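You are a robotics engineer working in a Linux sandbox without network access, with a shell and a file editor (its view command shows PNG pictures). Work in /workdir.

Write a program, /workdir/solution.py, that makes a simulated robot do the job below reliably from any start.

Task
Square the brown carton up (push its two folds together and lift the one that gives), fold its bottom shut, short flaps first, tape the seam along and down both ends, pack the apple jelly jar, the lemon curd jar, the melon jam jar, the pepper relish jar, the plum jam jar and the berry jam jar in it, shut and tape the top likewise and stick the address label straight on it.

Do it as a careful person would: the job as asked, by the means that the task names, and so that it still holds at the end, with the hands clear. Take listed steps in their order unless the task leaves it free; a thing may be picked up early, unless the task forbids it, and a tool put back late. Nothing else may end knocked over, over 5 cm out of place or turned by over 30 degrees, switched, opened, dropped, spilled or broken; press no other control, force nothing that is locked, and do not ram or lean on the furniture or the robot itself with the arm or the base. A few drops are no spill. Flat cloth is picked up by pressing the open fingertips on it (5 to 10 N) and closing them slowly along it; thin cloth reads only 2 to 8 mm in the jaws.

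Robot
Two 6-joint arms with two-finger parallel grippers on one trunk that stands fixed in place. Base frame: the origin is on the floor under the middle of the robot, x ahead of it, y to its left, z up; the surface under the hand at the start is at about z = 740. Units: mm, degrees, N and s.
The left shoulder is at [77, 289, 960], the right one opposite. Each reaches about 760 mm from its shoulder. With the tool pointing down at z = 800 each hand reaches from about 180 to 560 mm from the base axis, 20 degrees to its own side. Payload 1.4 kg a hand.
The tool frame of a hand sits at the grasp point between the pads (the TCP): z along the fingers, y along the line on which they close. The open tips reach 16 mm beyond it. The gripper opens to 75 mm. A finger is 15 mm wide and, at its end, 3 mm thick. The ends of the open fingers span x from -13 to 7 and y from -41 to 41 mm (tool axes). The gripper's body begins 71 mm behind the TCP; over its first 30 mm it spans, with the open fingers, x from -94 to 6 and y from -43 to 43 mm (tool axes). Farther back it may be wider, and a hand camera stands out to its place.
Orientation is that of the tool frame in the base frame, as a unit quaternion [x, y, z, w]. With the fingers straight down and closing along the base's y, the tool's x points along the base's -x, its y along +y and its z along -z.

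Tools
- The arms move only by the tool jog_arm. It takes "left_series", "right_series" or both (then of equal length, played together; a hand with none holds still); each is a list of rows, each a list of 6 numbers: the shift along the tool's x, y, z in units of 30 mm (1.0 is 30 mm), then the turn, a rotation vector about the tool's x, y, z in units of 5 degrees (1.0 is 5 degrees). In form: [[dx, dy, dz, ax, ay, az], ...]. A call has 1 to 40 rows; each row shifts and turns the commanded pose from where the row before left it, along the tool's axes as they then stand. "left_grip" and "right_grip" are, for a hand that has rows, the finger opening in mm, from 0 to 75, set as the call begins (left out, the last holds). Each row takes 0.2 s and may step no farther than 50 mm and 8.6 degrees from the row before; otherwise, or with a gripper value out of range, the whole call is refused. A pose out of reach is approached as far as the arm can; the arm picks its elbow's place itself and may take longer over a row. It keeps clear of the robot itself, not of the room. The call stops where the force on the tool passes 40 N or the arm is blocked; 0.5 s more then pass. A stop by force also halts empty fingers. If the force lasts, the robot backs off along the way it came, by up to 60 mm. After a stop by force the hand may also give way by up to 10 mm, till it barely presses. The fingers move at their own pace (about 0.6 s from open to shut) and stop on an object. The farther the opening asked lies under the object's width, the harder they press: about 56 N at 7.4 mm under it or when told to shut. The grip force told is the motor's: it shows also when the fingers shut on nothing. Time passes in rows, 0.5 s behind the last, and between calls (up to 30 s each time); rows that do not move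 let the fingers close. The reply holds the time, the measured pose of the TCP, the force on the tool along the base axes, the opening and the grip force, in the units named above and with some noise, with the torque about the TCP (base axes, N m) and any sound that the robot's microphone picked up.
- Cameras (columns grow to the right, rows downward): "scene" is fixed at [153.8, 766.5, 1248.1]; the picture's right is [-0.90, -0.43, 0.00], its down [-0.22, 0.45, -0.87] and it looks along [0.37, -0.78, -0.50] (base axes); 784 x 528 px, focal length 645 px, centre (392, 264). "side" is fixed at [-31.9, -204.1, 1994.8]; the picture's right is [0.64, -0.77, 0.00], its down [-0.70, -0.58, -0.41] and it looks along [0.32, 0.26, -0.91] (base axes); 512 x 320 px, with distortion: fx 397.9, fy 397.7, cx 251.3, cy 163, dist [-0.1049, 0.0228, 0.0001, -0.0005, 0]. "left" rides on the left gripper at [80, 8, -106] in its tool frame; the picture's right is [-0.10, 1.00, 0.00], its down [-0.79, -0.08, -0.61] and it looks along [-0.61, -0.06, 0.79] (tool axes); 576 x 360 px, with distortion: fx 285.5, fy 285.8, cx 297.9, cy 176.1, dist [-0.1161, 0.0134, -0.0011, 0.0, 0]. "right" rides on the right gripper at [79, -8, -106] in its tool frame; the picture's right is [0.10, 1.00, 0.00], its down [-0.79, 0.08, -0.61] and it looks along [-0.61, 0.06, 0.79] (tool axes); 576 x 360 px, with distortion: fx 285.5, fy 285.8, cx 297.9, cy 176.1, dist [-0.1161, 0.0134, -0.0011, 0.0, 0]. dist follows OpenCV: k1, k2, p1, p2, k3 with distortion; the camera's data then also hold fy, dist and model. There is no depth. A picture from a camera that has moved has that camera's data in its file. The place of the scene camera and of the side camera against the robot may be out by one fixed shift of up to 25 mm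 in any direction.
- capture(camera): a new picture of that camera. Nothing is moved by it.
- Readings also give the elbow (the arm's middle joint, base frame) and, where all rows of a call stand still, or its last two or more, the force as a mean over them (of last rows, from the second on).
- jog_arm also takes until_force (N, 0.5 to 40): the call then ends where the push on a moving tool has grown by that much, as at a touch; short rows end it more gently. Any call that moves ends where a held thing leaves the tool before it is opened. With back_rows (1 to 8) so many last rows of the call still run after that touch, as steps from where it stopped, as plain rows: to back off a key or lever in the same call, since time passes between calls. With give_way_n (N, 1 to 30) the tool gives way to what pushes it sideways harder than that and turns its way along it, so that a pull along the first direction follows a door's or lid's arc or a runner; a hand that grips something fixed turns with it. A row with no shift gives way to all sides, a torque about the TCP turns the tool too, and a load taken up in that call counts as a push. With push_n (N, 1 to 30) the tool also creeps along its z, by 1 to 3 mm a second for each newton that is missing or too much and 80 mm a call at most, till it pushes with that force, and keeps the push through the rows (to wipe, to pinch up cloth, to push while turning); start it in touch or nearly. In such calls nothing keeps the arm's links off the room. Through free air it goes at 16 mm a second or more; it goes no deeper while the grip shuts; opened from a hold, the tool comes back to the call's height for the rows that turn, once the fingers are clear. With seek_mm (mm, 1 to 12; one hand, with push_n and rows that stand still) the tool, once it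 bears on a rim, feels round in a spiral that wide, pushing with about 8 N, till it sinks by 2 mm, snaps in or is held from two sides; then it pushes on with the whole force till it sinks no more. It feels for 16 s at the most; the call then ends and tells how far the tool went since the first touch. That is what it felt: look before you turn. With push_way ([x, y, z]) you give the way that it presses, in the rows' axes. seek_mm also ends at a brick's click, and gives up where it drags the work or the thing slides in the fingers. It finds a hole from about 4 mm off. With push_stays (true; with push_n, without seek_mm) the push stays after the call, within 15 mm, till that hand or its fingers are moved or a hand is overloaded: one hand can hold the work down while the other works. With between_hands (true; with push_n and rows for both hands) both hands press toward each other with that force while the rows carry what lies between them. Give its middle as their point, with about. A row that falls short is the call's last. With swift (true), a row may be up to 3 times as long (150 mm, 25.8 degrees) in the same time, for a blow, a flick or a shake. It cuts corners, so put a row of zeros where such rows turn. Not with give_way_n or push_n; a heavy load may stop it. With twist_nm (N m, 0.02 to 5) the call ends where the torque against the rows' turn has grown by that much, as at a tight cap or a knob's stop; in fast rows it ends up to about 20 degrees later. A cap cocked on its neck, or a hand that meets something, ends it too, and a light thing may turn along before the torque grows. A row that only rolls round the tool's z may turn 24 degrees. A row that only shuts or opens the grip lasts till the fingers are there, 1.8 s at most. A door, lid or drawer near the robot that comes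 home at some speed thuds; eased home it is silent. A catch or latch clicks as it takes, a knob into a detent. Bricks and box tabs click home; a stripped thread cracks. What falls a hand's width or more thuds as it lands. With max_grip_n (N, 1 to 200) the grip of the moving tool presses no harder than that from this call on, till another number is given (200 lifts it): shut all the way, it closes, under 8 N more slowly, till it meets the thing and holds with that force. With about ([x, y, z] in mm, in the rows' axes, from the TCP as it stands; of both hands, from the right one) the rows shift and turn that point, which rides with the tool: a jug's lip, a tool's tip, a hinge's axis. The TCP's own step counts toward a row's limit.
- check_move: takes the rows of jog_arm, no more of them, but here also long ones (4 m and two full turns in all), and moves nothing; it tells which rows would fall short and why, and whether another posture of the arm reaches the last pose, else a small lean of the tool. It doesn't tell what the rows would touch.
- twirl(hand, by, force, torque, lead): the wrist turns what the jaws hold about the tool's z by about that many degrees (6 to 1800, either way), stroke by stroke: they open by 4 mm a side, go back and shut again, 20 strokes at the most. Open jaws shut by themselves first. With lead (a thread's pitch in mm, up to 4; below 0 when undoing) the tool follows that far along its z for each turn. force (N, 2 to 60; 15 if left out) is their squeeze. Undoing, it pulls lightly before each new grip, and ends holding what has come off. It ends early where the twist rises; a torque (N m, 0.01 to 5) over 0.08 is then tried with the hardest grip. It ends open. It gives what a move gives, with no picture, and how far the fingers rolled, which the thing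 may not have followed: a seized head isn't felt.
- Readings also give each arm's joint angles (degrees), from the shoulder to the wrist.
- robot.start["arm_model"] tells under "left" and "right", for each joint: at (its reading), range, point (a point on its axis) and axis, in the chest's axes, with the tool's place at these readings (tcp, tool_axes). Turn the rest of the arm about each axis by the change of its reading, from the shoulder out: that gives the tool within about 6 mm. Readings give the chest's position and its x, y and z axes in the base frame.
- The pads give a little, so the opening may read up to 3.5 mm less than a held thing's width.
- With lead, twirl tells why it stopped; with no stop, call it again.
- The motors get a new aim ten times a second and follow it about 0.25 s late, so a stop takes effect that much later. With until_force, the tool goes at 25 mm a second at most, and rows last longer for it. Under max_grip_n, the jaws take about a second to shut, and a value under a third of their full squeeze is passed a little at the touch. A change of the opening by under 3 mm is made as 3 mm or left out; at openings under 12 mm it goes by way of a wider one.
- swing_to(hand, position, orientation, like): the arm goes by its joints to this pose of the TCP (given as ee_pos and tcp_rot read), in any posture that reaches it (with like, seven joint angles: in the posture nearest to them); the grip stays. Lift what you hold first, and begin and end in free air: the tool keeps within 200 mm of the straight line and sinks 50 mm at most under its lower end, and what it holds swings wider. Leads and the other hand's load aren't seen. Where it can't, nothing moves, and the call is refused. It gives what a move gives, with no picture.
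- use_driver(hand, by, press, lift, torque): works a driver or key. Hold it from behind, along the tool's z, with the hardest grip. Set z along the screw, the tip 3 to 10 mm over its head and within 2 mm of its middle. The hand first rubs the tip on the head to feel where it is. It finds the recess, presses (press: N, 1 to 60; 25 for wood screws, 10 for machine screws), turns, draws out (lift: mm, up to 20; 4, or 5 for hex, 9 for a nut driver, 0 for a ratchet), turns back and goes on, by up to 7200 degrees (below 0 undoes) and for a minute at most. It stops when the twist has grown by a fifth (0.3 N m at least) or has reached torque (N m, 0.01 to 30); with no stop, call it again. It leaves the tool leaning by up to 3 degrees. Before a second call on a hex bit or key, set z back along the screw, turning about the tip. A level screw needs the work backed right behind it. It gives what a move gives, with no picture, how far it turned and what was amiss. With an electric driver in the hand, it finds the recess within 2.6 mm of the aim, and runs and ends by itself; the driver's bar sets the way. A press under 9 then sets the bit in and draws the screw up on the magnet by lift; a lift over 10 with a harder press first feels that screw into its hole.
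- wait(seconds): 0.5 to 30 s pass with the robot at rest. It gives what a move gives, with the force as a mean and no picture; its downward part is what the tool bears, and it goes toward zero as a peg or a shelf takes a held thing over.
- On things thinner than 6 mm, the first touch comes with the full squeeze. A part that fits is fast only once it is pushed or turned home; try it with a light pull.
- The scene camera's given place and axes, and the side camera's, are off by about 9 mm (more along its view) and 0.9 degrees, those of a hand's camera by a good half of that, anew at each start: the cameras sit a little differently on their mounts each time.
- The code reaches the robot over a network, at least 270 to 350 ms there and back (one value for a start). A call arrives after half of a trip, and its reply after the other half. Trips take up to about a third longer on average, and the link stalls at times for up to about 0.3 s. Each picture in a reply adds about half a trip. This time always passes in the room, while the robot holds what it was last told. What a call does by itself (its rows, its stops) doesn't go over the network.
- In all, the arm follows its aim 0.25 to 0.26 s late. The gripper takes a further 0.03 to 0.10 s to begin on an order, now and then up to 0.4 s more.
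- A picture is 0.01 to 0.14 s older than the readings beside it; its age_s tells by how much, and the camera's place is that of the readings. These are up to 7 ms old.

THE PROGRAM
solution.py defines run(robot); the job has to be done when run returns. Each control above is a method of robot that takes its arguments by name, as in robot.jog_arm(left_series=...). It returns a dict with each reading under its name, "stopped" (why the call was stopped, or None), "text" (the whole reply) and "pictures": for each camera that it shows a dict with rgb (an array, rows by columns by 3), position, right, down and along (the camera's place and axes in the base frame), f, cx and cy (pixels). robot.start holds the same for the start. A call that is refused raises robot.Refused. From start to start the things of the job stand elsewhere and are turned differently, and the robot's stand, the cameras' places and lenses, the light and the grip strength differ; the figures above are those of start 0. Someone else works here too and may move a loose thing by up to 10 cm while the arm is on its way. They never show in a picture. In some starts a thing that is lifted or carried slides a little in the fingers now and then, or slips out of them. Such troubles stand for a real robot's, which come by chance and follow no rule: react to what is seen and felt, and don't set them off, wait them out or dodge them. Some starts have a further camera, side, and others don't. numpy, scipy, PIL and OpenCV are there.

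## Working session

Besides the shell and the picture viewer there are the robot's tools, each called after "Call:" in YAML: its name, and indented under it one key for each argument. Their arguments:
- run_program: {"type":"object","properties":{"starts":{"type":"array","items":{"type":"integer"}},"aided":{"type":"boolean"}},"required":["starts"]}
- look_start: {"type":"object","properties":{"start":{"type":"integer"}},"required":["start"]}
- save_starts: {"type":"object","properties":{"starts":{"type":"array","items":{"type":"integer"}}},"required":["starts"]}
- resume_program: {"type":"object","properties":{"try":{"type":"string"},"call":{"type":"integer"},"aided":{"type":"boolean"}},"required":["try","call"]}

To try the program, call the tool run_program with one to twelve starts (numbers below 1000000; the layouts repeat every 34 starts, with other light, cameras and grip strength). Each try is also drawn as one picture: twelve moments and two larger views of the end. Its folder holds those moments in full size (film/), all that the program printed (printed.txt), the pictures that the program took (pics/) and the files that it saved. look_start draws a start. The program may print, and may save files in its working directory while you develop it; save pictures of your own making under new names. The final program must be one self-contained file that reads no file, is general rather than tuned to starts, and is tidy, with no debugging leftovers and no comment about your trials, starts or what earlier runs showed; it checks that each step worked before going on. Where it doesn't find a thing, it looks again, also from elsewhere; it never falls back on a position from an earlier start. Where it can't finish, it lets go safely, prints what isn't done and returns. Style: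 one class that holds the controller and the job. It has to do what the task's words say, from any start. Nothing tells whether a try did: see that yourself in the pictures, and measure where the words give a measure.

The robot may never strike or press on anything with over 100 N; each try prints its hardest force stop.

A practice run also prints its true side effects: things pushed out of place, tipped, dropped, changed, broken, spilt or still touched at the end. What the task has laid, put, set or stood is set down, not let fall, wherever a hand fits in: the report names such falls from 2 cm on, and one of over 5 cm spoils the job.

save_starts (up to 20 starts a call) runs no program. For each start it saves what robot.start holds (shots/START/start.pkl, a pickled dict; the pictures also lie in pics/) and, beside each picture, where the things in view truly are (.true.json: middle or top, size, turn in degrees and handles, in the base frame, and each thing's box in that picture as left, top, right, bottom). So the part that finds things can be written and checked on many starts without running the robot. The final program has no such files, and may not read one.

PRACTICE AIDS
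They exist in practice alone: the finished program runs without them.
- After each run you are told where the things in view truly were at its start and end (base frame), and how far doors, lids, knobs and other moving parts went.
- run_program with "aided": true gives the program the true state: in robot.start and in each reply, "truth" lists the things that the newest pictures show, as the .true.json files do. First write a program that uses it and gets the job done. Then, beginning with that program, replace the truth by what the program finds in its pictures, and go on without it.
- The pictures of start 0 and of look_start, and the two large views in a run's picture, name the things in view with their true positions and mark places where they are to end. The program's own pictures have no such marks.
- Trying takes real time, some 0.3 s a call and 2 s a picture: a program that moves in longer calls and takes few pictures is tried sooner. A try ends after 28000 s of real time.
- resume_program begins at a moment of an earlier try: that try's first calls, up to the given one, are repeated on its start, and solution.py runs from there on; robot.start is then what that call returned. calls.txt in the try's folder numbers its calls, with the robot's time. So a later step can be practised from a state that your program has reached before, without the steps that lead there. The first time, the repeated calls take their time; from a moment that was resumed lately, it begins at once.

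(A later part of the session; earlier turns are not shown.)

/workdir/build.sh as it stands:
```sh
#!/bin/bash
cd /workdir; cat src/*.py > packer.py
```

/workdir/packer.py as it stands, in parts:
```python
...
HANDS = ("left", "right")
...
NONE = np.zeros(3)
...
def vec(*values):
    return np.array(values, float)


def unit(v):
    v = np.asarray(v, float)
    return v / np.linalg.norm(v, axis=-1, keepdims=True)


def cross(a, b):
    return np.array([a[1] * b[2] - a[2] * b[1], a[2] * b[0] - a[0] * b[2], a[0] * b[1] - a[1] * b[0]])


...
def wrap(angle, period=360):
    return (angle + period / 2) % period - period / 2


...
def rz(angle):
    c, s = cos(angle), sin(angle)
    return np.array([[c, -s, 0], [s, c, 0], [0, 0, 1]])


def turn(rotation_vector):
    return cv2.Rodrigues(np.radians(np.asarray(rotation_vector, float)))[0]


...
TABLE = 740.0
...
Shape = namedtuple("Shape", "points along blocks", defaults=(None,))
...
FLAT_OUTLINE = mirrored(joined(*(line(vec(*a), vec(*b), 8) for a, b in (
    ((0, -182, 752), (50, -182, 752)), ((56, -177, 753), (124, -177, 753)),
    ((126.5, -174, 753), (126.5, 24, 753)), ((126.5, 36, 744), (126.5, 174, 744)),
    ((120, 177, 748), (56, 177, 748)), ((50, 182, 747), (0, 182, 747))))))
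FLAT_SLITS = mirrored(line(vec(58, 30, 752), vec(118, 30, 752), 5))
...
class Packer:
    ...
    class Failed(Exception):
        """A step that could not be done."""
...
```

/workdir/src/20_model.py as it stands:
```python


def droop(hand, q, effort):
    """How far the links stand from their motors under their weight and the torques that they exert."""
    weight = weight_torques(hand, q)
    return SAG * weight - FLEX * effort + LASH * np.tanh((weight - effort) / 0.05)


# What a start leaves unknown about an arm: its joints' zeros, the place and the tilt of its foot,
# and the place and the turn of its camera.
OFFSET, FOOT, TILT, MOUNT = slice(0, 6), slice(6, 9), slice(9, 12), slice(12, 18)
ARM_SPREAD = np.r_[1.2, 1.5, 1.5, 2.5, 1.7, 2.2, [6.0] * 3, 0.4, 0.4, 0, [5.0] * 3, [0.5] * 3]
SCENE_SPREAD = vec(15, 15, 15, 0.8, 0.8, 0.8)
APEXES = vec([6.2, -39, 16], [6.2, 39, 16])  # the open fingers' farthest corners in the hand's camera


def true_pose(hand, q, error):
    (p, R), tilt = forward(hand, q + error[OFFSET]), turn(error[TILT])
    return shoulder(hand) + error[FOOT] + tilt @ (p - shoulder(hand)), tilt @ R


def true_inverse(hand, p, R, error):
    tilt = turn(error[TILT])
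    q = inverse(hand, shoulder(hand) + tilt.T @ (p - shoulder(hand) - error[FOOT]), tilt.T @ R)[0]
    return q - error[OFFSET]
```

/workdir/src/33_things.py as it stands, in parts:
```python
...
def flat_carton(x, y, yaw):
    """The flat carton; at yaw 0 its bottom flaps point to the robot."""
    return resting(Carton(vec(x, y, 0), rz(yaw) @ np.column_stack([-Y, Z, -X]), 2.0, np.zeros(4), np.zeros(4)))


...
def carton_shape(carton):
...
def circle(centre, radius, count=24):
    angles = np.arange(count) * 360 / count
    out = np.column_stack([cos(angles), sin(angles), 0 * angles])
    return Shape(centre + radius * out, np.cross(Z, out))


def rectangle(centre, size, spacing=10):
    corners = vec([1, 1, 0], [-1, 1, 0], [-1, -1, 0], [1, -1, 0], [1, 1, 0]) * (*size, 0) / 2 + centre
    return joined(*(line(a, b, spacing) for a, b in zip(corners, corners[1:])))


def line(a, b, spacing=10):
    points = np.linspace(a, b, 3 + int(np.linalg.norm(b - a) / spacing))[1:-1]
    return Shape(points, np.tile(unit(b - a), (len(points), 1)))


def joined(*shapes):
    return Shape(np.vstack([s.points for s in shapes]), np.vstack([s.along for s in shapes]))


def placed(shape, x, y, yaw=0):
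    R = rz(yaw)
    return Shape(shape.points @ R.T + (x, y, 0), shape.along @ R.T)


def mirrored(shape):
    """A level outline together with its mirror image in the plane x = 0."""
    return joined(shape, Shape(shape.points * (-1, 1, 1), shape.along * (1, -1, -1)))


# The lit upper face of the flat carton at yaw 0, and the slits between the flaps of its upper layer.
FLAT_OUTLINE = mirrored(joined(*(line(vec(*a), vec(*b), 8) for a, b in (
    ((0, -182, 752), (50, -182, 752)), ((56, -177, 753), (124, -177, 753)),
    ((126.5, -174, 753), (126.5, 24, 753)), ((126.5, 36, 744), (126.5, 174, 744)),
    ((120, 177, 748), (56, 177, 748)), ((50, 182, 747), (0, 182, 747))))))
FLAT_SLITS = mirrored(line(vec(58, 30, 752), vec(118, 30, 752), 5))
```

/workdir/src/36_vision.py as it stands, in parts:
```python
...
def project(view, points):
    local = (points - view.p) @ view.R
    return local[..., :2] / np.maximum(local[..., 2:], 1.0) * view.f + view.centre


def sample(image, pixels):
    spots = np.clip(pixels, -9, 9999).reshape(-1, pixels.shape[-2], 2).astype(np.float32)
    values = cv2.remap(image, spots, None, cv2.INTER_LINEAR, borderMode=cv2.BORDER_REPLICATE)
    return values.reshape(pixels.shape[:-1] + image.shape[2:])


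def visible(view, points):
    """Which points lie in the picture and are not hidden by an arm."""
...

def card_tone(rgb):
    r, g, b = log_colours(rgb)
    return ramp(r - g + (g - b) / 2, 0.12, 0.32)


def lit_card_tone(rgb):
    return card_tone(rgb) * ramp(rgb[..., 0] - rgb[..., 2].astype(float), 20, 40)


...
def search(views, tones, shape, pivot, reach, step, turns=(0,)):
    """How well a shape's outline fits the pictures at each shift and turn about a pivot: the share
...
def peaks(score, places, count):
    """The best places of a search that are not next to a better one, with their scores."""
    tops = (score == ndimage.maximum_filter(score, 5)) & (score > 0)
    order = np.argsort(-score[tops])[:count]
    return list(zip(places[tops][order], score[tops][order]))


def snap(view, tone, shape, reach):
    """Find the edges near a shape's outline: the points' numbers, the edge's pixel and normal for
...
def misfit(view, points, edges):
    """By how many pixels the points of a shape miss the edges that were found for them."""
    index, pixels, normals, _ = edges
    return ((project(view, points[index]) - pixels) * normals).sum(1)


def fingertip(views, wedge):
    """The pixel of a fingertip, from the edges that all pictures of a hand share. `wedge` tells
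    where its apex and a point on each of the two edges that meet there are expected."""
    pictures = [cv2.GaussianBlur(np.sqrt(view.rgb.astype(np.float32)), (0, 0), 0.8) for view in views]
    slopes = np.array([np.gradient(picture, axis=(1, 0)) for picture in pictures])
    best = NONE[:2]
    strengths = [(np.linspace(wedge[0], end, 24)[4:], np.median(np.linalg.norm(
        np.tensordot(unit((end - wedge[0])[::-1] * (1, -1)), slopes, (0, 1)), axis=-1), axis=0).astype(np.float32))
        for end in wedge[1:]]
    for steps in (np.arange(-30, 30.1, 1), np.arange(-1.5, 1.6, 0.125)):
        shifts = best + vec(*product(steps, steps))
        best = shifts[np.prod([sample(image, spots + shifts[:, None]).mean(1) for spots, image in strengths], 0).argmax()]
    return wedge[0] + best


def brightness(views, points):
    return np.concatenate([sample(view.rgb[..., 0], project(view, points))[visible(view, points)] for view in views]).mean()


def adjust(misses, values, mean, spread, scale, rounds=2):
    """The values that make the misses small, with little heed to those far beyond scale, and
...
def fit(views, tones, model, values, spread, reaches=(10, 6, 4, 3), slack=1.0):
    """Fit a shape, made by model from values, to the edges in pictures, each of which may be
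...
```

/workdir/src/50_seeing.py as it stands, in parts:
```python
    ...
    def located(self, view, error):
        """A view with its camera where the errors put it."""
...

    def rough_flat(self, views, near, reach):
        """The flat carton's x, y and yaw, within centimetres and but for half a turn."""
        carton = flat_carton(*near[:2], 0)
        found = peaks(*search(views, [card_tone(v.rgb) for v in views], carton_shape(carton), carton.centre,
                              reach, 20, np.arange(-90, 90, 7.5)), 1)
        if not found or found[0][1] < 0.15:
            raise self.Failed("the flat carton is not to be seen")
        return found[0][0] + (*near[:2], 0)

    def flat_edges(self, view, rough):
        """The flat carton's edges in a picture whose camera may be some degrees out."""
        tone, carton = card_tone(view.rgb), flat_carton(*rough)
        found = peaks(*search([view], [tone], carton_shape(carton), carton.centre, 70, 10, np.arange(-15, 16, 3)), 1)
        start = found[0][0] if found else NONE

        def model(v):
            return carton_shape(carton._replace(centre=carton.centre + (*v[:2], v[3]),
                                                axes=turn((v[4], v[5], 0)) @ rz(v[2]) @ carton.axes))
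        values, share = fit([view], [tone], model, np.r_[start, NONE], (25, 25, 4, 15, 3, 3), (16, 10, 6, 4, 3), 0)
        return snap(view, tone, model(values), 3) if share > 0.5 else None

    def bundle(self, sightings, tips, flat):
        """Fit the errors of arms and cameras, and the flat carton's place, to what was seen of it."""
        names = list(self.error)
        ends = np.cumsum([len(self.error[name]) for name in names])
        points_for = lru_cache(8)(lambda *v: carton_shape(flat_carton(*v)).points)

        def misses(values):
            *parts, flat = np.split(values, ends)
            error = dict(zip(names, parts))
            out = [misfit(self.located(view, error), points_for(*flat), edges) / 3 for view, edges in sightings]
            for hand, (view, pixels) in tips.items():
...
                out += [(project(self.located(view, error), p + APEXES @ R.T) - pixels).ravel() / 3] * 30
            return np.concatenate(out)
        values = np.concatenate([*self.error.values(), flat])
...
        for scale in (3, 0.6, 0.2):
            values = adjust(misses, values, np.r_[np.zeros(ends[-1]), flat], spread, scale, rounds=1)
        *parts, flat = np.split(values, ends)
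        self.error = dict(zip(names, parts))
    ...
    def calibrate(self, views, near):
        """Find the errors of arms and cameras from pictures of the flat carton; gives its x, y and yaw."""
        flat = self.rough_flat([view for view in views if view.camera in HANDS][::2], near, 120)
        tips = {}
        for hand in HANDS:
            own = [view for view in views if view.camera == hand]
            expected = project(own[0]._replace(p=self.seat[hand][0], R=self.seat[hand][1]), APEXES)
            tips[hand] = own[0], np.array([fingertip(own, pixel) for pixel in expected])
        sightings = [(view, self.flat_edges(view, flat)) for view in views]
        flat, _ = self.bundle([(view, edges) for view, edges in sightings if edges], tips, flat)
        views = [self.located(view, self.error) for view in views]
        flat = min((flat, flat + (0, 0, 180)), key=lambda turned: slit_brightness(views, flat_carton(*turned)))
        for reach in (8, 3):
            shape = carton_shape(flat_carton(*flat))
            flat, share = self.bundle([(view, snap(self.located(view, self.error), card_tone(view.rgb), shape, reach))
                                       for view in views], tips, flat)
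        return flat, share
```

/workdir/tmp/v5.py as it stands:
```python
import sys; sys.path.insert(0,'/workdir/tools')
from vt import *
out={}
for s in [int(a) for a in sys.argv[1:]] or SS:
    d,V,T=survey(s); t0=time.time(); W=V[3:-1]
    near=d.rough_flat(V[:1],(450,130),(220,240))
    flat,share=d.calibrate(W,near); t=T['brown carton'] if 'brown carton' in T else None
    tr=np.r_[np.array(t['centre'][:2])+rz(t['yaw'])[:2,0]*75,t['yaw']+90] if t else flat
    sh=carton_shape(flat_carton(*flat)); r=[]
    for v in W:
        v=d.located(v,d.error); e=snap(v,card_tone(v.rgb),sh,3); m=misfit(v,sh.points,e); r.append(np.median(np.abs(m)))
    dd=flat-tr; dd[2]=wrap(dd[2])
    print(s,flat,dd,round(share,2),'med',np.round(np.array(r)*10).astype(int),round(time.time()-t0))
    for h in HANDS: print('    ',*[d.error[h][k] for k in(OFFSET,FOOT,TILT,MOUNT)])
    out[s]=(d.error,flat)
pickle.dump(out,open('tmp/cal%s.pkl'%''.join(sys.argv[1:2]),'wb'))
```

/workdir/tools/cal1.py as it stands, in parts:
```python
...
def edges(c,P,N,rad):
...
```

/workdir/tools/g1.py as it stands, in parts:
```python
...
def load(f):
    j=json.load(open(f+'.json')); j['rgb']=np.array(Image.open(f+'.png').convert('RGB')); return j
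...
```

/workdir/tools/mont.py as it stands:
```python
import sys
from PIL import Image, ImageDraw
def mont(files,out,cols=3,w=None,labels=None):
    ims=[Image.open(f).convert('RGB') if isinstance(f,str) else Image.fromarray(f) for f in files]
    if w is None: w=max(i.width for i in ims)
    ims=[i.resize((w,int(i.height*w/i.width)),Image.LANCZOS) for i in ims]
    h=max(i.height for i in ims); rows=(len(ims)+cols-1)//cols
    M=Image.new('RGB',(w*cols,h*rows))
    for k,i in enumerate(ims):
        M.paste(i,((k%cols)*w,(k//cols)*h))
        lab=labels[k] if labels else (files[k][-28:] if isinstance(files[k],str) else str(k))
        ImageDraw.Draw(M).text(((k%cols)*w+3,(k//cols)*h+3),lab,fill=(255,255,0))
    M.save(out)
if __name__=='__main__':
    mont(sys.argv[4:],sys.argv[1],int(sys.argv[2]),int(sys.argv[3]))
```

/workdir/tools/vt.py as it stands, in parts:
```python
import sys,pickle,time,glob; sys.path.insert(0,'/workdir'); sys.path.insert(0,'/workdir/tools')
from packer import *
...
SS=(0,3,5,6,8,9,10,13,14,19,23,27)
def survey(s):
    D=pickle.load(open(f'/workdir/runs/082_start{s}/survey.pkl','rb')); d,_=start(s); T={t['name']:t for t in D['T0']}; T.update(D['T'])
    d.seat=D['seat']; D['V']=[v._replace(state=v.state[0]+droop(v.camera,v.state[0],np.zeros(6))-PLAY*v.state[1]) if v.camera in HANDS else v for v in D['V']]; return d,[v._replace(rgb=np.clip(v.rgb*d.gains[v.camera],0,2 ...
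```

```bash
cd /workdir; cat >> tools/vt.py <<'E'
E
cat > tools/sub.py <<'E'
def sub(p,*pairs):
    p='/workdir/'+p; s=open(p).read()
    for a,b in pairs:
        assert a in s,(p,a); s=s.replace(a,b)
    open(p,'w').write(s)
def cut(p,a,b,new):
    "replace from the start of a up to the start of b (None: end of file)"
    p='/workdir/'+p; s=open(p).read(); i=s.index(a); j=s.index(b,i+1) if b else len(s); open(p,'w').write(s[:i]+new+s[j:])
E
python - <<'E'
import sys; sys.path.insert(0,'tools')
from sub import *
cut('src/36_vision.py','def fingertip(','def brightness','''def finger_shift(views, edges):
    """How many pixels a finger lies from where its edges are expected in all pictures of its hand."""
    slopes = np.array([np.gradient(cv2.GaussianBlur(np.sqrt(view.rgb.astype(np.float32)), (0, 0), 0.8), axis=(1, 0))
                       for view in views])
    across = [np.tensordot(unit((b - a)[::-1] * (1, -1)), slopes, (0, 1)) for a, b in edges]
    strengths = [np.median(np.linalg.norm(slope, axis=-1), axis=0).astype(np.float32) for slope in across]
    best = np.zeros(2)
    for steps in (np.arange(-30, 31), np.arange(-1.5, 1.6, 0.125)):
        shifts = best + vec(*product(steps, steps))
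        best = shifts[np.prod([sample(strength, np.linspace(a, b, 20) + shifts[:, None]).mean(1)
                               for strength, (a, b) in zip(strengths, edges)], axis=0).argmax()]
    return best


''')
cut('src/20_model.py','APEXES','\n\ndef true_pose','''# The edges that outline the tip of an open finger in its hand's camera, in tool axes.
FINGER_EDGES = vec([[5, 37.5, 16.2], [-4, 37.5, 15.6]], [[-4, 37.5, 15.6], [-11, 37.5, 8.8]],
                   [[6.2, 40.5, 13.5], [6.2, 44.7, -8.5]])
FINGERS = np.array([FINGER_EDGES * (1, -1, 1), FINGER_EDGES])
''')
cut('src/50_seeing.py','    def rough_flat',None,'''    def rough_flat(self, views, near, reach):
        """The flat carton's x, y and yaw, within centimetres and but for half a turn."""
        found = peaks(*search(views, [lit_card_tone(v.rgb) for v in views], placed(FLAT_OUTLINE, *near[:2]),
                              vec(*near[:2], TABLE), reach, 20, np.arange(-90, 90, 7.5)), 1)
        if not found or found[0][1] < 0.15:
            raise self.Failed("the flat carton is not to be seen")
        return found[0][0] + (*near[:2], 0)

    def flat_edges(self, view, rough):
        """The flat carton's edges in a picture whose camera may be some degrees out."""
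        tone, shape, pivot = lit_card_tone(view.rgb), placed(FLAT_OUTLINE, *rough), vec(*rough[:2], TABLE)
        found = peaks(*search([view], [tone], shape, pivot, 70, 10, np.arange(-15, 16, 3)), 1)

        def model(v):
            R = turn((v[4], v[5], 0)) @ rz(v[2])
            return Shape((shape.points - pivot) @ R.T + pivot + (*v[:2], v[3]), shape.along @ R.T)
        start = np.r_[found[0][0] if found else NONE, NONE]
        values, share = fit([view], [tone], model, start, (25, 25, 4, 15, 3, 3), (16, 10, 6, 4, 3), 0)
        return snap(view, tone, model(values), 3) if share > 0.5 else None

    def bundle(self, sightings, tips, flat):
        """Fit the errors of arms and cameras, and the flat carton's place, to what was seen of it."""
        names = list(self.error)
        ends = np.cumsum([len(self.error[name]) for name in names])

        def misses(values):
            *parts, flat = np.split(values, ends)
            error, points = dict(zip(names, parts)), placed(FLAT_OUTLINE, *flat).points
            out = [misfit(self.located(view, error), points, edges) / 3 for view, edges in sightings]
            for hand, (view, pixels) in tips.items():
                p, R = true_pose(hand, view.state, error[hand])
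                out += [(project(self.located(view, error), p + FINGERS[:, 0, 1] @ R.T) - pixels).ravel() / 3] * 20
            return np.concatenate(out)
        values = np.concatenate([*self.error.values(), flat])
        spread = np.concatenate([SCENE_SPREAD if name == "scene" else ARM_SPREAD for name in names] + [(90, 90, 20)])
        for scale in (3, 0.6, 0.25):
            values = adjust(misses, values, np.r_[np.zeros(ends[-1]), flat], spread, scale, rounds=1)
        *parts, flat = np.split(values, ends)
        self.error = dict(zip(names, parts))
        return flat, np.mean(np.abs(misses(values)) < 0.5)

    def calibrate(self, views, near):
        """Find the errors of arms and cameras from pictures of the flat carton; gives its x, y and yaw."""
        flat = self.rough_flat([view for view in views if view.camera in HANDS][::2], near, 120)
        tips = {}
        for hand in HANDS:
            own = [view for view in views if view.camera == hand]
            expected = project(own[0]._replace(p=self.seat[hand][0], R=self.seat[hand][1]), FINGERS)
            tips[hand] = own[0], np.array([edges[0, 1] + finger_shift(own, edges) for edges in expected])
        sightings = [(view, self.flat_edges(view, flat)) for view in views]
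        flat, _ = self.bundle([(view, edges) for view, edges in sightings if edges], tips, flat)
        views = [self.located(view, self.error) for view in views]
        flat = min((flat, flat + (0, 0, 180)), key=lambda turned: brightness(views, placed(FLAT_SLITS, *turned).points))
        for reach in (8, 3):
            flat, share = self.bundle([(view, snap(self.located(view, self.error), lit_card_tone(view.rgb),
                                                   placed(FLAT_OUTLINE, *flat), reach)) for view in views], tips, flat)
        return flat, share
''')
sub('tmp/v5.py',("carton_shape(flat_carton(*flat))","placed(FLAT_OUTLINE,*flat)"),("card_tone","lit_card_tone"))
E
./build.sh; python tmp/v5.py | cut -c1-150 | awk 'NR%3==1 || NR<19'
cat > tmp/v12.py <<'E'
import sys; sys.path.insert(0,'/workdir/tools')
from vt import *
C=pickle.load(open('tmp/cal.pkl','rb')); G={}; P0=FLAT_OUTLINE.points
grp=np.array([0 if y<-180 else 1 if y<-176 else 5 if y>180 else 4 if y>176 else 2 if z>750 else 3 for x,y,z in P0])
for s in SS:
    d,V,T=survey(s); d.error,flat=C[s]; sh=placed(FLAT_OUTLINE,*flat); out=np.cross(sh.along,Z)
    for v in V[4:-1]:
        v=d.located(v,d.error); e=snap(v,lit_card_tone(v.rgb),sh,5); r=misfit(v,sh.points,e); a=misfit(v,sh.points+out,e)-r; b=misfit(v,sh.points+Z,e)-r
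        for g in range(6):
            k=grp[e[0]]==g
            if k.sum()>3: G.setdefault(g,[]).append((np.median(a[k]),np.median(b[k]),-np.median(r[k])))
for g in range(6):
    A=np.array(G[g]); x=least_squares(lambda x:A[:,:2]@x-A[:,2],[0,0],loss='soft_l1',f_scale=.3); print(g,len(A),'out,z',x.x,np.percentile(abs(x.fun),[50,90]))
print(np.mean([C[s][0][h] for s in SS for h in HANDS],0),np.std([C[s][0][h] for s in SS for h in HANDS],0))
E
python tmp/v12.py
```

```text
0 [374.7 154.7   0. ] [-5.3 -0.3  0. ] 0.96 med [2 6 3 6 4 5 8 4 5 2 2 4 2 5 3 5 3 4 4] 19
     [ 0.4  0.3 -0.2  1.8  0.2 -1.3] [4.9 0.8 1.6] [ 0.1 -0.3  0. ] [ 3.   1.7 -3.3  0.3 -0.5 -0.7]
     [ 0.2 -1.   0.6 -1.2  0.1 -2.3] [-4.7 -0.2  1.5] [-0.5 -0.1  0. ] [ 7.3 -2.3  2.3 -0.4 -0.1 -0.2]
3 [506.2 226.7  82.6] [11.7 -2.1 -0.4] 0.94 med [3 4 5 4 4 2 4 3 6 4 9 4 4 5 4 8 4 6 6] 18
     [ 0.6  0.3 -0.6 -2.7 -0.2  1. ] [-1.3  2.   3.3] [ 0.6 -0.5  0. ] [ 1.9  0.  -4.8  0.2 -0.2  1. ]
     [ 0.   0.1  0.3 -2.8 -0.8 -2.3] [ 2.  -3.   7.5] [-1.  -1.1  0. ] [-5.   2.3  1.2  0.3  0.1 -1. ]
5 [521.  188.6 -10.1] [-1.3 -3.3 -1.1] 0.94 med [5 3 3 3 3 4 2 5 3 5 9 4 4 2 4 3 2 2 4] 17
     [ 0.1  0.   0.1 -1.1 -2.3 -2. ] [-0.2  4.1  7.5] [0.3 0.1 0. ] [ 3.1  3.4 -7.3  0.3  0.2 -1.4]
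     [-1.2 -0.1 -0.1  1.7 -2.2  5. ] [-0.2 -4.5  1.9] [-0.5  0.   0. ] [ 1.6  1.2  3.9  0.1 -0.5  0.2]
6 [433.8  91.2 -92.5] [-7.2 -5.1 -1.5] 0.93 med [6 3 2 2 3 5 3 7 4 2 6 5 3 8 4 6 3 6 6] 19
     [ 1.5  0.3 -0.6 -0.6  1.5  2.1] [-8.3  0.9  0.8] [ 0.2 -0.6  0. ] [-0.8 -0.7  1.1  0.2 -0.  -0.4]
     [-0.7 -0.4 -0.6  5.7  0.2  3.2] [ 7.9 -1.6 -3.6] [-0.5 -0.3  0. ] [-4.4  1.9  1.1  0.1  0.1 -0.1]
8 [540.5 199.7   9.5] [ 0.7 -1.2  0.5] 0.92 med [2 2 5 3 4 2 9 5 5 3 4 3 4 6 3 4 4 3 6] 19
     [-0.3  0.  -0.5 -1.1 -1.2  0.3] [-5.  -0.2 -0.1] [ 0.  -0.5  0. ] [-4.6  4.  -7.   0.5  0.6 -1.3]
     [ 0.3  0.9 -0.3 -0.3  0.5 -3.4] [1.4 0.  8.9] [-0.2 -0.6  0. ] [ 5.9  2.8 -2.4 -0.7 -0.4 -0.3]
9 [485.9 205.2   1.8] [ 9.3 -0.8 -0.2] 0.95 med [2 4 3 3 3 4 2 4 4 5 2 2 2 3 3 2 3 4 7] 17
     [-0.2  0.2 -0.8 -2.3  0.3  1.7] [-4.2  0.1  0.7] [-0.2 -0.7  0. ] [ 6.3  0.9 -9.4  0.1 -0.3  1. ]
     [-0.4  0.1 -0.4 -1.3  0.  -1. ] [2.6 1.4 2. ] [-0.1 -0.4  0. ] [ 3.3  1.4 -4.3  0.1 -0.9 -0.6]
10 [404.  108.1 -30.5] [-6.5  0.  -0.5] 0.93 med [ 2  5  4  3  3  4  2  2  4 11  6  4  4  2  4  4  4  4  3] 18
13 [454.4 184.1 -35.4] [-6.5  5.8  0.6] 0.94 med [3 3 4 4 5 1 5 3 7 5 7 3 4 3 5 4 5 3 3] 19
14 [447.9 168.6  23. ] [0. 0. 0.] 0.92 med [5 2 4 4 4 5 5 3 4 7 6 4 4 3 4 3 2 3 3] 17
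19 [540.3 221.8 103.6] [-2.8  7.9  0.6] 0.9 med [4 2 2 3 4 4 3 3 3 6 7 8 5 5 4 3 5 5 4] 18
23 [482.4 131.9   9.1] [ 0.6 -1.   0.1] 0.94 med [1 5 4 2 4 4 9 5 2 7 5 2 4 2 3 4 7 6 6] 18
27 [446.9 186.8 177.7] [-5.7  7.9 -0.3] 0.95 med [7 4 5 4 3 2 3 4 2 4 3 4 3 3 2 4 3 2 3] 16
0 167 out,z [-0.7 -0.1] [0.3 0.8]
1 199 out,z [ 0.3 -0.2] [0.3 0.9]
2 216 out,z [ 0.2 -0. ] [0.2 0.5]
3 215 out,z [-0.3  1. ] [0.4 1.3]
4 185 out,z [ 0.4 -0.3] [0.2 0.8]
5 162 out,z [-0.7 -0.4] [0.3 0.7]
[ 0.   0.  -0.2 -0.2 -0.1  0.3 -0.6  0.9  2.9 -0.1 -0.4  0.   1.4  0.8 -1.7 -0.  -0.1 -0.2] [0.7 0.4 0.4 2.1 1.3 2.1 5.  2.8 3.1 0.4 0.4 0.  5.1 2.4 4.3 0.3 0.4 0.7]
```

```bash
cd /workdir; python - <<'E'
import sys; sys.path.insert(0,'tools')
from sub import *
cut('src/33_things.py','FLAT_OUTLINE','FLAT_SLITS','''FLAT_OUTLINE = mirrored(joined(*(line(vec(*a), vec(*b), 8) for a, b in (
    ((0, -181.2, 752), (50, -181.2, 752)), ((56, -177.3, 753), (124, -177.3, 753)),
    ((126.6, -174, 753), (126.6, 24, 753)), ((126.2, 36, 745), (126.2, 174, 745)),
    ((120, 177.3, 747.7), (56, 177.3, 747.7)), ((50, 181.2, 746.5), (0, 181.2, 746.5))))))
''')
E
./build.sh; python tmp/v5.py >/dev/null; python tmp/v12.py; cat >> tools/vt.py <<'E'
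def calibrated(s):
    d,V,T=survey(s); d.error,flat=pickle.load(open('/workdir/tmp/cal.pkl','rb'))[s]; return d,[d.located(v,d.error) for v in V],T,flat
def ortho(v,c,yaw,z,half,k=2):
    ys,xs=np.mgrid[half[1]:-half[1]:-1/k,-half[0]:half[0]:1/k]; P=np.stack([xs,ys,0*xs],-1)@rz(yaw).T+(*c[:2],z)
    return sample(v.rgb,project(v,P))
E
cat > tmp/v13.py <<'E'
import sys; sys.path.insert(0,'/workdir/tools')
from vt import *
ims=[]
for s in (0,27):
    d,V,T,flat=calibrated(s); t=T['brown carton']; tr=np.r_[np.array(t['centre'][:2])+rz(t['yaw'])[:2,0]*75,t['yaw']+90]
    g=T['red tape gun']; print(g); c=rz(flat[2]-tr[2])[:2,:2]@(np.array(g['centre'][:2])-tr[:2])+flat[:2]; yaw=g['yaw']+flat[2]-tr[2]
    sh=placed(rectangle(vec(0,0,780),(300,120)),*c,yaw); W=sorted(V[1:-1],key=lambda v:-visible(v,sh.points).mean()*(1 if v.camera!='scene' else .99))[:3]
    for v in W:
        im=ortho(v,c,yaw,797,(170,90)); 
        for x in range(-150,151,50): cv2.line(im,(340+2*x,0),(340+2*x,8),(255,255,0))
        cv2.circle(im,(340+66,180-16),110,(0,255,255)); ims.append(im); print((v.p-(*c,797))@rz(yaw))
mont(ims,'tmp/m.png',3)
E
python tmp/v13.py
```

```text
0 168 out,z [-0.1 -0. ] [0.2 0.6]
1 199 out,z [-0.  -0.2] [0.3 0.7]
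2 216 out,z [ 0.1 -0. ] [0.2 0.5]
3 215 out,z [-0.3  0.6] [0.4 1.4]
4 185 out,z [ 0.  -0.2] [0.2 0.7]
5 163 out,z [-0.1 -0. ] [0.2 0.6]
[ 0.   0.  -0.1 -0.2 -0.1  0.3 -0.7  1.   2.7 -0.1 -0.5  0.   1.3  0.8 -1.5 -0.  -0.1 -0.2] [0.7 0.4 0.3 2.1 1.3 2.1 5.  3.  2.7 0.5 0.4 0.  5.1 2.4 4.2 0.3 0.4 0.7]
{'name': 'red tape gun', 'centre': [404.0, 452.0, 769.0], 'size': [307.0, 125.0, 58.0], 'yaw': 5.0, 'tilt': 0, 'foot_top_z': [740.0, 798.0], 'handles': [[312.0, 427.0, 769.0]], 'fresh': True}
[ -33.5 -478.1  213.6]
[-145.7 -671.6  248.4]
[-223.9 -509.8  222. ]
{'name': 'red tape gun', 'centre': [488.0, 428.0, 769.0], 'size': [307.0, 125.0, 58.0], 'yaw': 6.0, 'tilt': 0, 'foot_top_z': [740.0, 798.0], 'handles': [[397.0, 401.0, 769.0]], 'fresh': True}
[-652.3  551.8  378.6]
[-220.4 -461.7  195.8]
[-287.2  -99.8  292.9]
```

View /workdir/tmp/m.png

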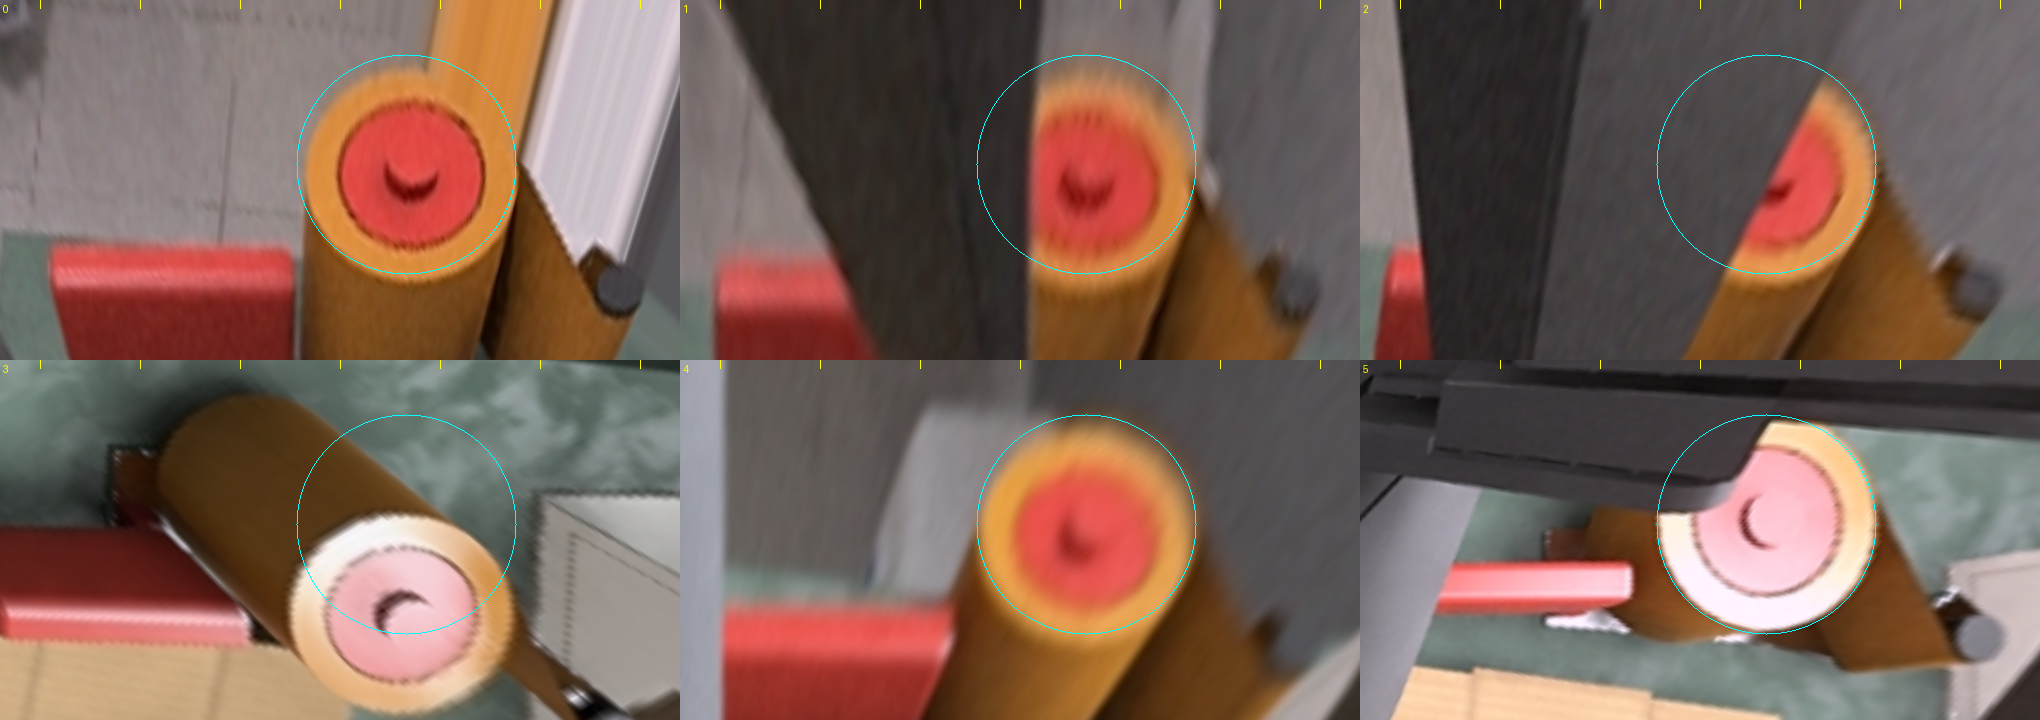

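```bash
cd /workdir; cat > tmp/v14.py <<'E'
import sys; sys.path.insert(0,'/workdir/tools')
from vt import *
ims=[]
xs,ys=np.mgrid[1100:100:-2.5,750:-600:-2.5]; P=np.stack([xs,ys,0*xs+740],-1).reshape(-1,3)
for s in SS:
    d,V,T,flat=calibrated(s); print(s,d.error['scene'])
    if s not in(0,3,8,13,19,27): continue
    num=np.zeros((len(P),3)); den=np.zeros(len(P))
    for v in V[1:-1]:
        if v.camera=='scene': continue
        ok=visible(v,P)&((P-v.p)@v.R[:,2]>50); w=ok*(unit(v.p-P)[:,2])**8; num+=sample(v.rgb,project(v,P).reshape(*xs.shape,2)).reshape(-1,3)*w[:,None]; den+=w
    ims.append((num/(den[:,None]+1e-9)).reshape(*xs.shape,3).astype(np.uint8))
mont(ims,'tmp/m.png',3)
E
python tmp/v14.py
```

```text
0 [-8.3 -4.5 -2.8  0.4  0.5  0.7]
3 [-5.7 11.2  3.4  0.2 -1.1 -0.2]
5 [ 2.1  8.7 18.   1.  -0.1  0.6]
6 [ 4.7 -4.9  4.6  0.1  1.7 -0.5]
8 [28.9  5.4  9.1 -1.2  0.2  0.1]
9 [20.4  1.8 -5.8 -0.4  0.8  0.1]
10 [-4.8  2.9  5.2 -0.1  0.3  0.6]
13 [ 7.1 14.2  3.6 -0.1  0.3  0.7]
14 [ 23.8 -25.6  17.7  -0.8   0.5   0.5]
19 [-2.7 -4.7  6.7  0.3 -0.3 -0.2]
23 [17.6  1.8  5.5 -0.7 -0.   0.7]
27 [ -8.8 -80.7   0.    2.3  -1.1   0.6]
```

View /workdir/tmp/m.png

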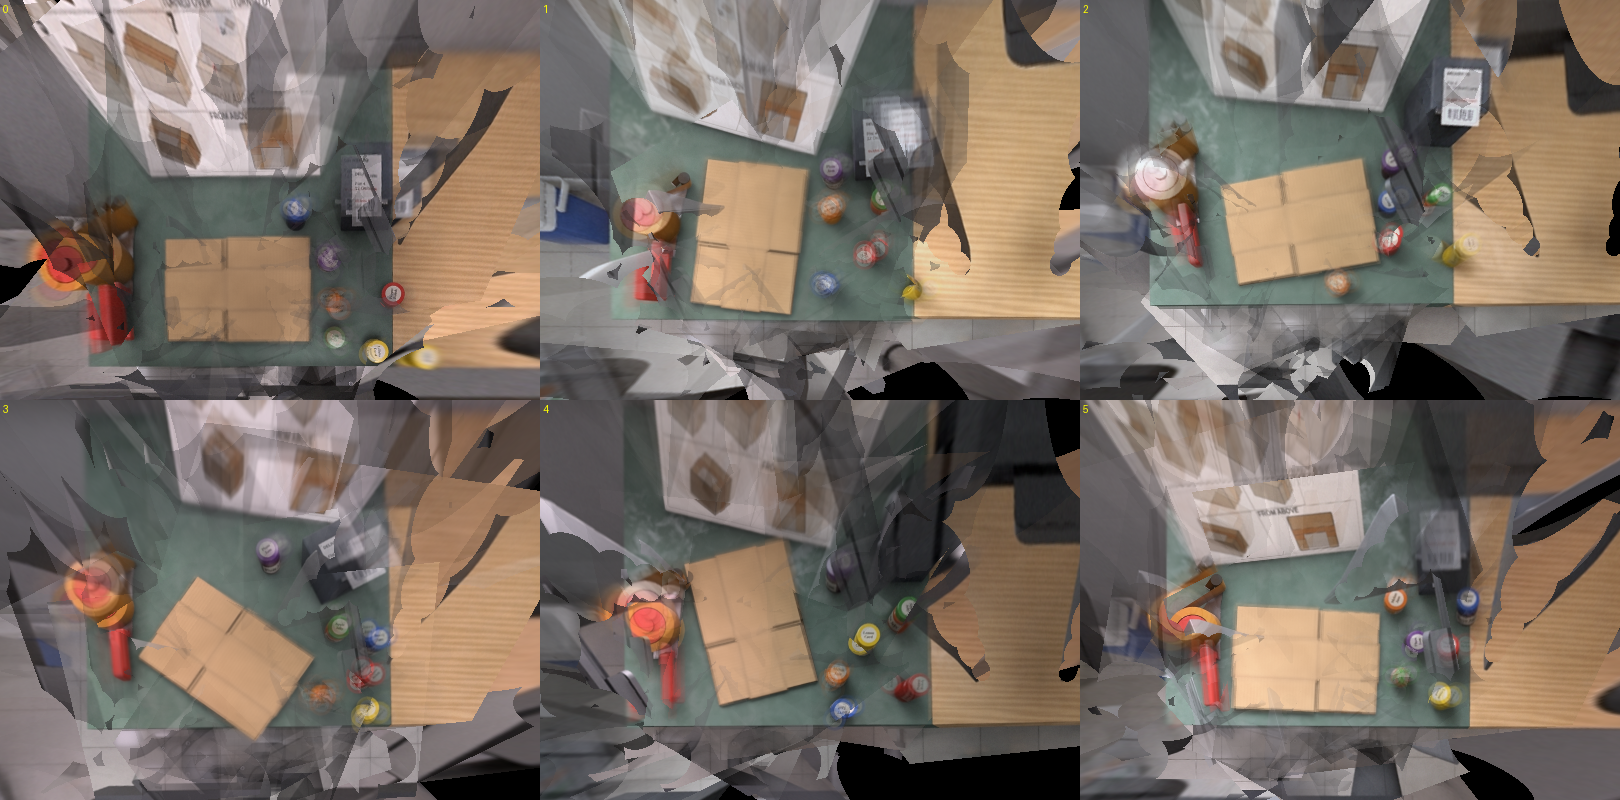

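```bash
cd /workdir; cat > tmp/v15.py <<'E'
import sys; sys.path.insert(0,'/workdir/tools')
from vt import *
H={}; ims=[]
def gauge(T,flat):
    t=T.get('brown carton'); 
    if not t: return None
    tr=np.r_[np.array(t['centre'][:2])+rz(t['yaw'])[:2,0]*75,t['yaw']+90]
    return lambda g:np.r_[rz(flat[2]-tr[2])[:2,:2]@(np.array(g['centre'][:2])-tr[:2])+flat[:2],g['yaw']+flat[2]-tr[2]]
if __name__=='__main__':
  for s in SS:
    d,V,T,flat=calibrated(s); G=gauge(T,flat)
    if not G: continue
    for k,t in T.items():
        if 'jar' in k:
            c=circle(vec(*G(t)[:2],783),20.5).points
            for v in V[1:-1]:
                if v.camera!='scene' and visible(v,c).all() and np.linalg.norm(v.p-c[0])<450:
                    H.setdefault(k,[]).append(np.median(sample(v.rgb,project(v,c)),0))
    g=G(T['address label']); sh=placed(rectangle(vec(0,0,815),(100,140)),*g)
    v=max([v for v in V[1:-1] if v.camera!='scene'],key=lambda v:visible(v,sh.points).mean()+unit(v.p-sh.points[0])[2]); ims.append(ortho(v,g,g[2]+90,815,(100,70),1.5))
  for k,a in H.items():
    a=np.array(a); hsv=cv2.cvtColor(a[None].astype(np.uint8),cv2.COLOR_RGB2HSV_FULL)[0]*[360/256,1,1]; hsv[:,0]=wrap(hsv[:,0]-150)+150
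    print(k,len(a),np.percentile(hsv,[3,50,97],0).T.ravel())
  mont(ims,'tmp/m.png',6)
E
python tmp/v15.py
```

```text
apple jelly jar 46 [106.9 112.5 120.9  25.9 113.  128.   83.8 137.5 168.9]
lemon curd jar 13 [ 42.7  47.8  49.2 149.3 187.  193.6 169.2 202.  233.3]
melon jam jar 75 [  5.1  21.1  25.3  23.  181.  202.8  98.4 200.  239. ]
pepper relish jar 22 [  0.    1.4 113.5  81.1 161.  178.8 109.9 189.5 246.6]
plum jam jar 17 [250.6 277.  282.7  22.3 100.  127.7  68.4 124.  211. ]
berry jam jar 27 [221.9 225.  230.9  69.7 139.  165.1 141.  160.  194. ]
```

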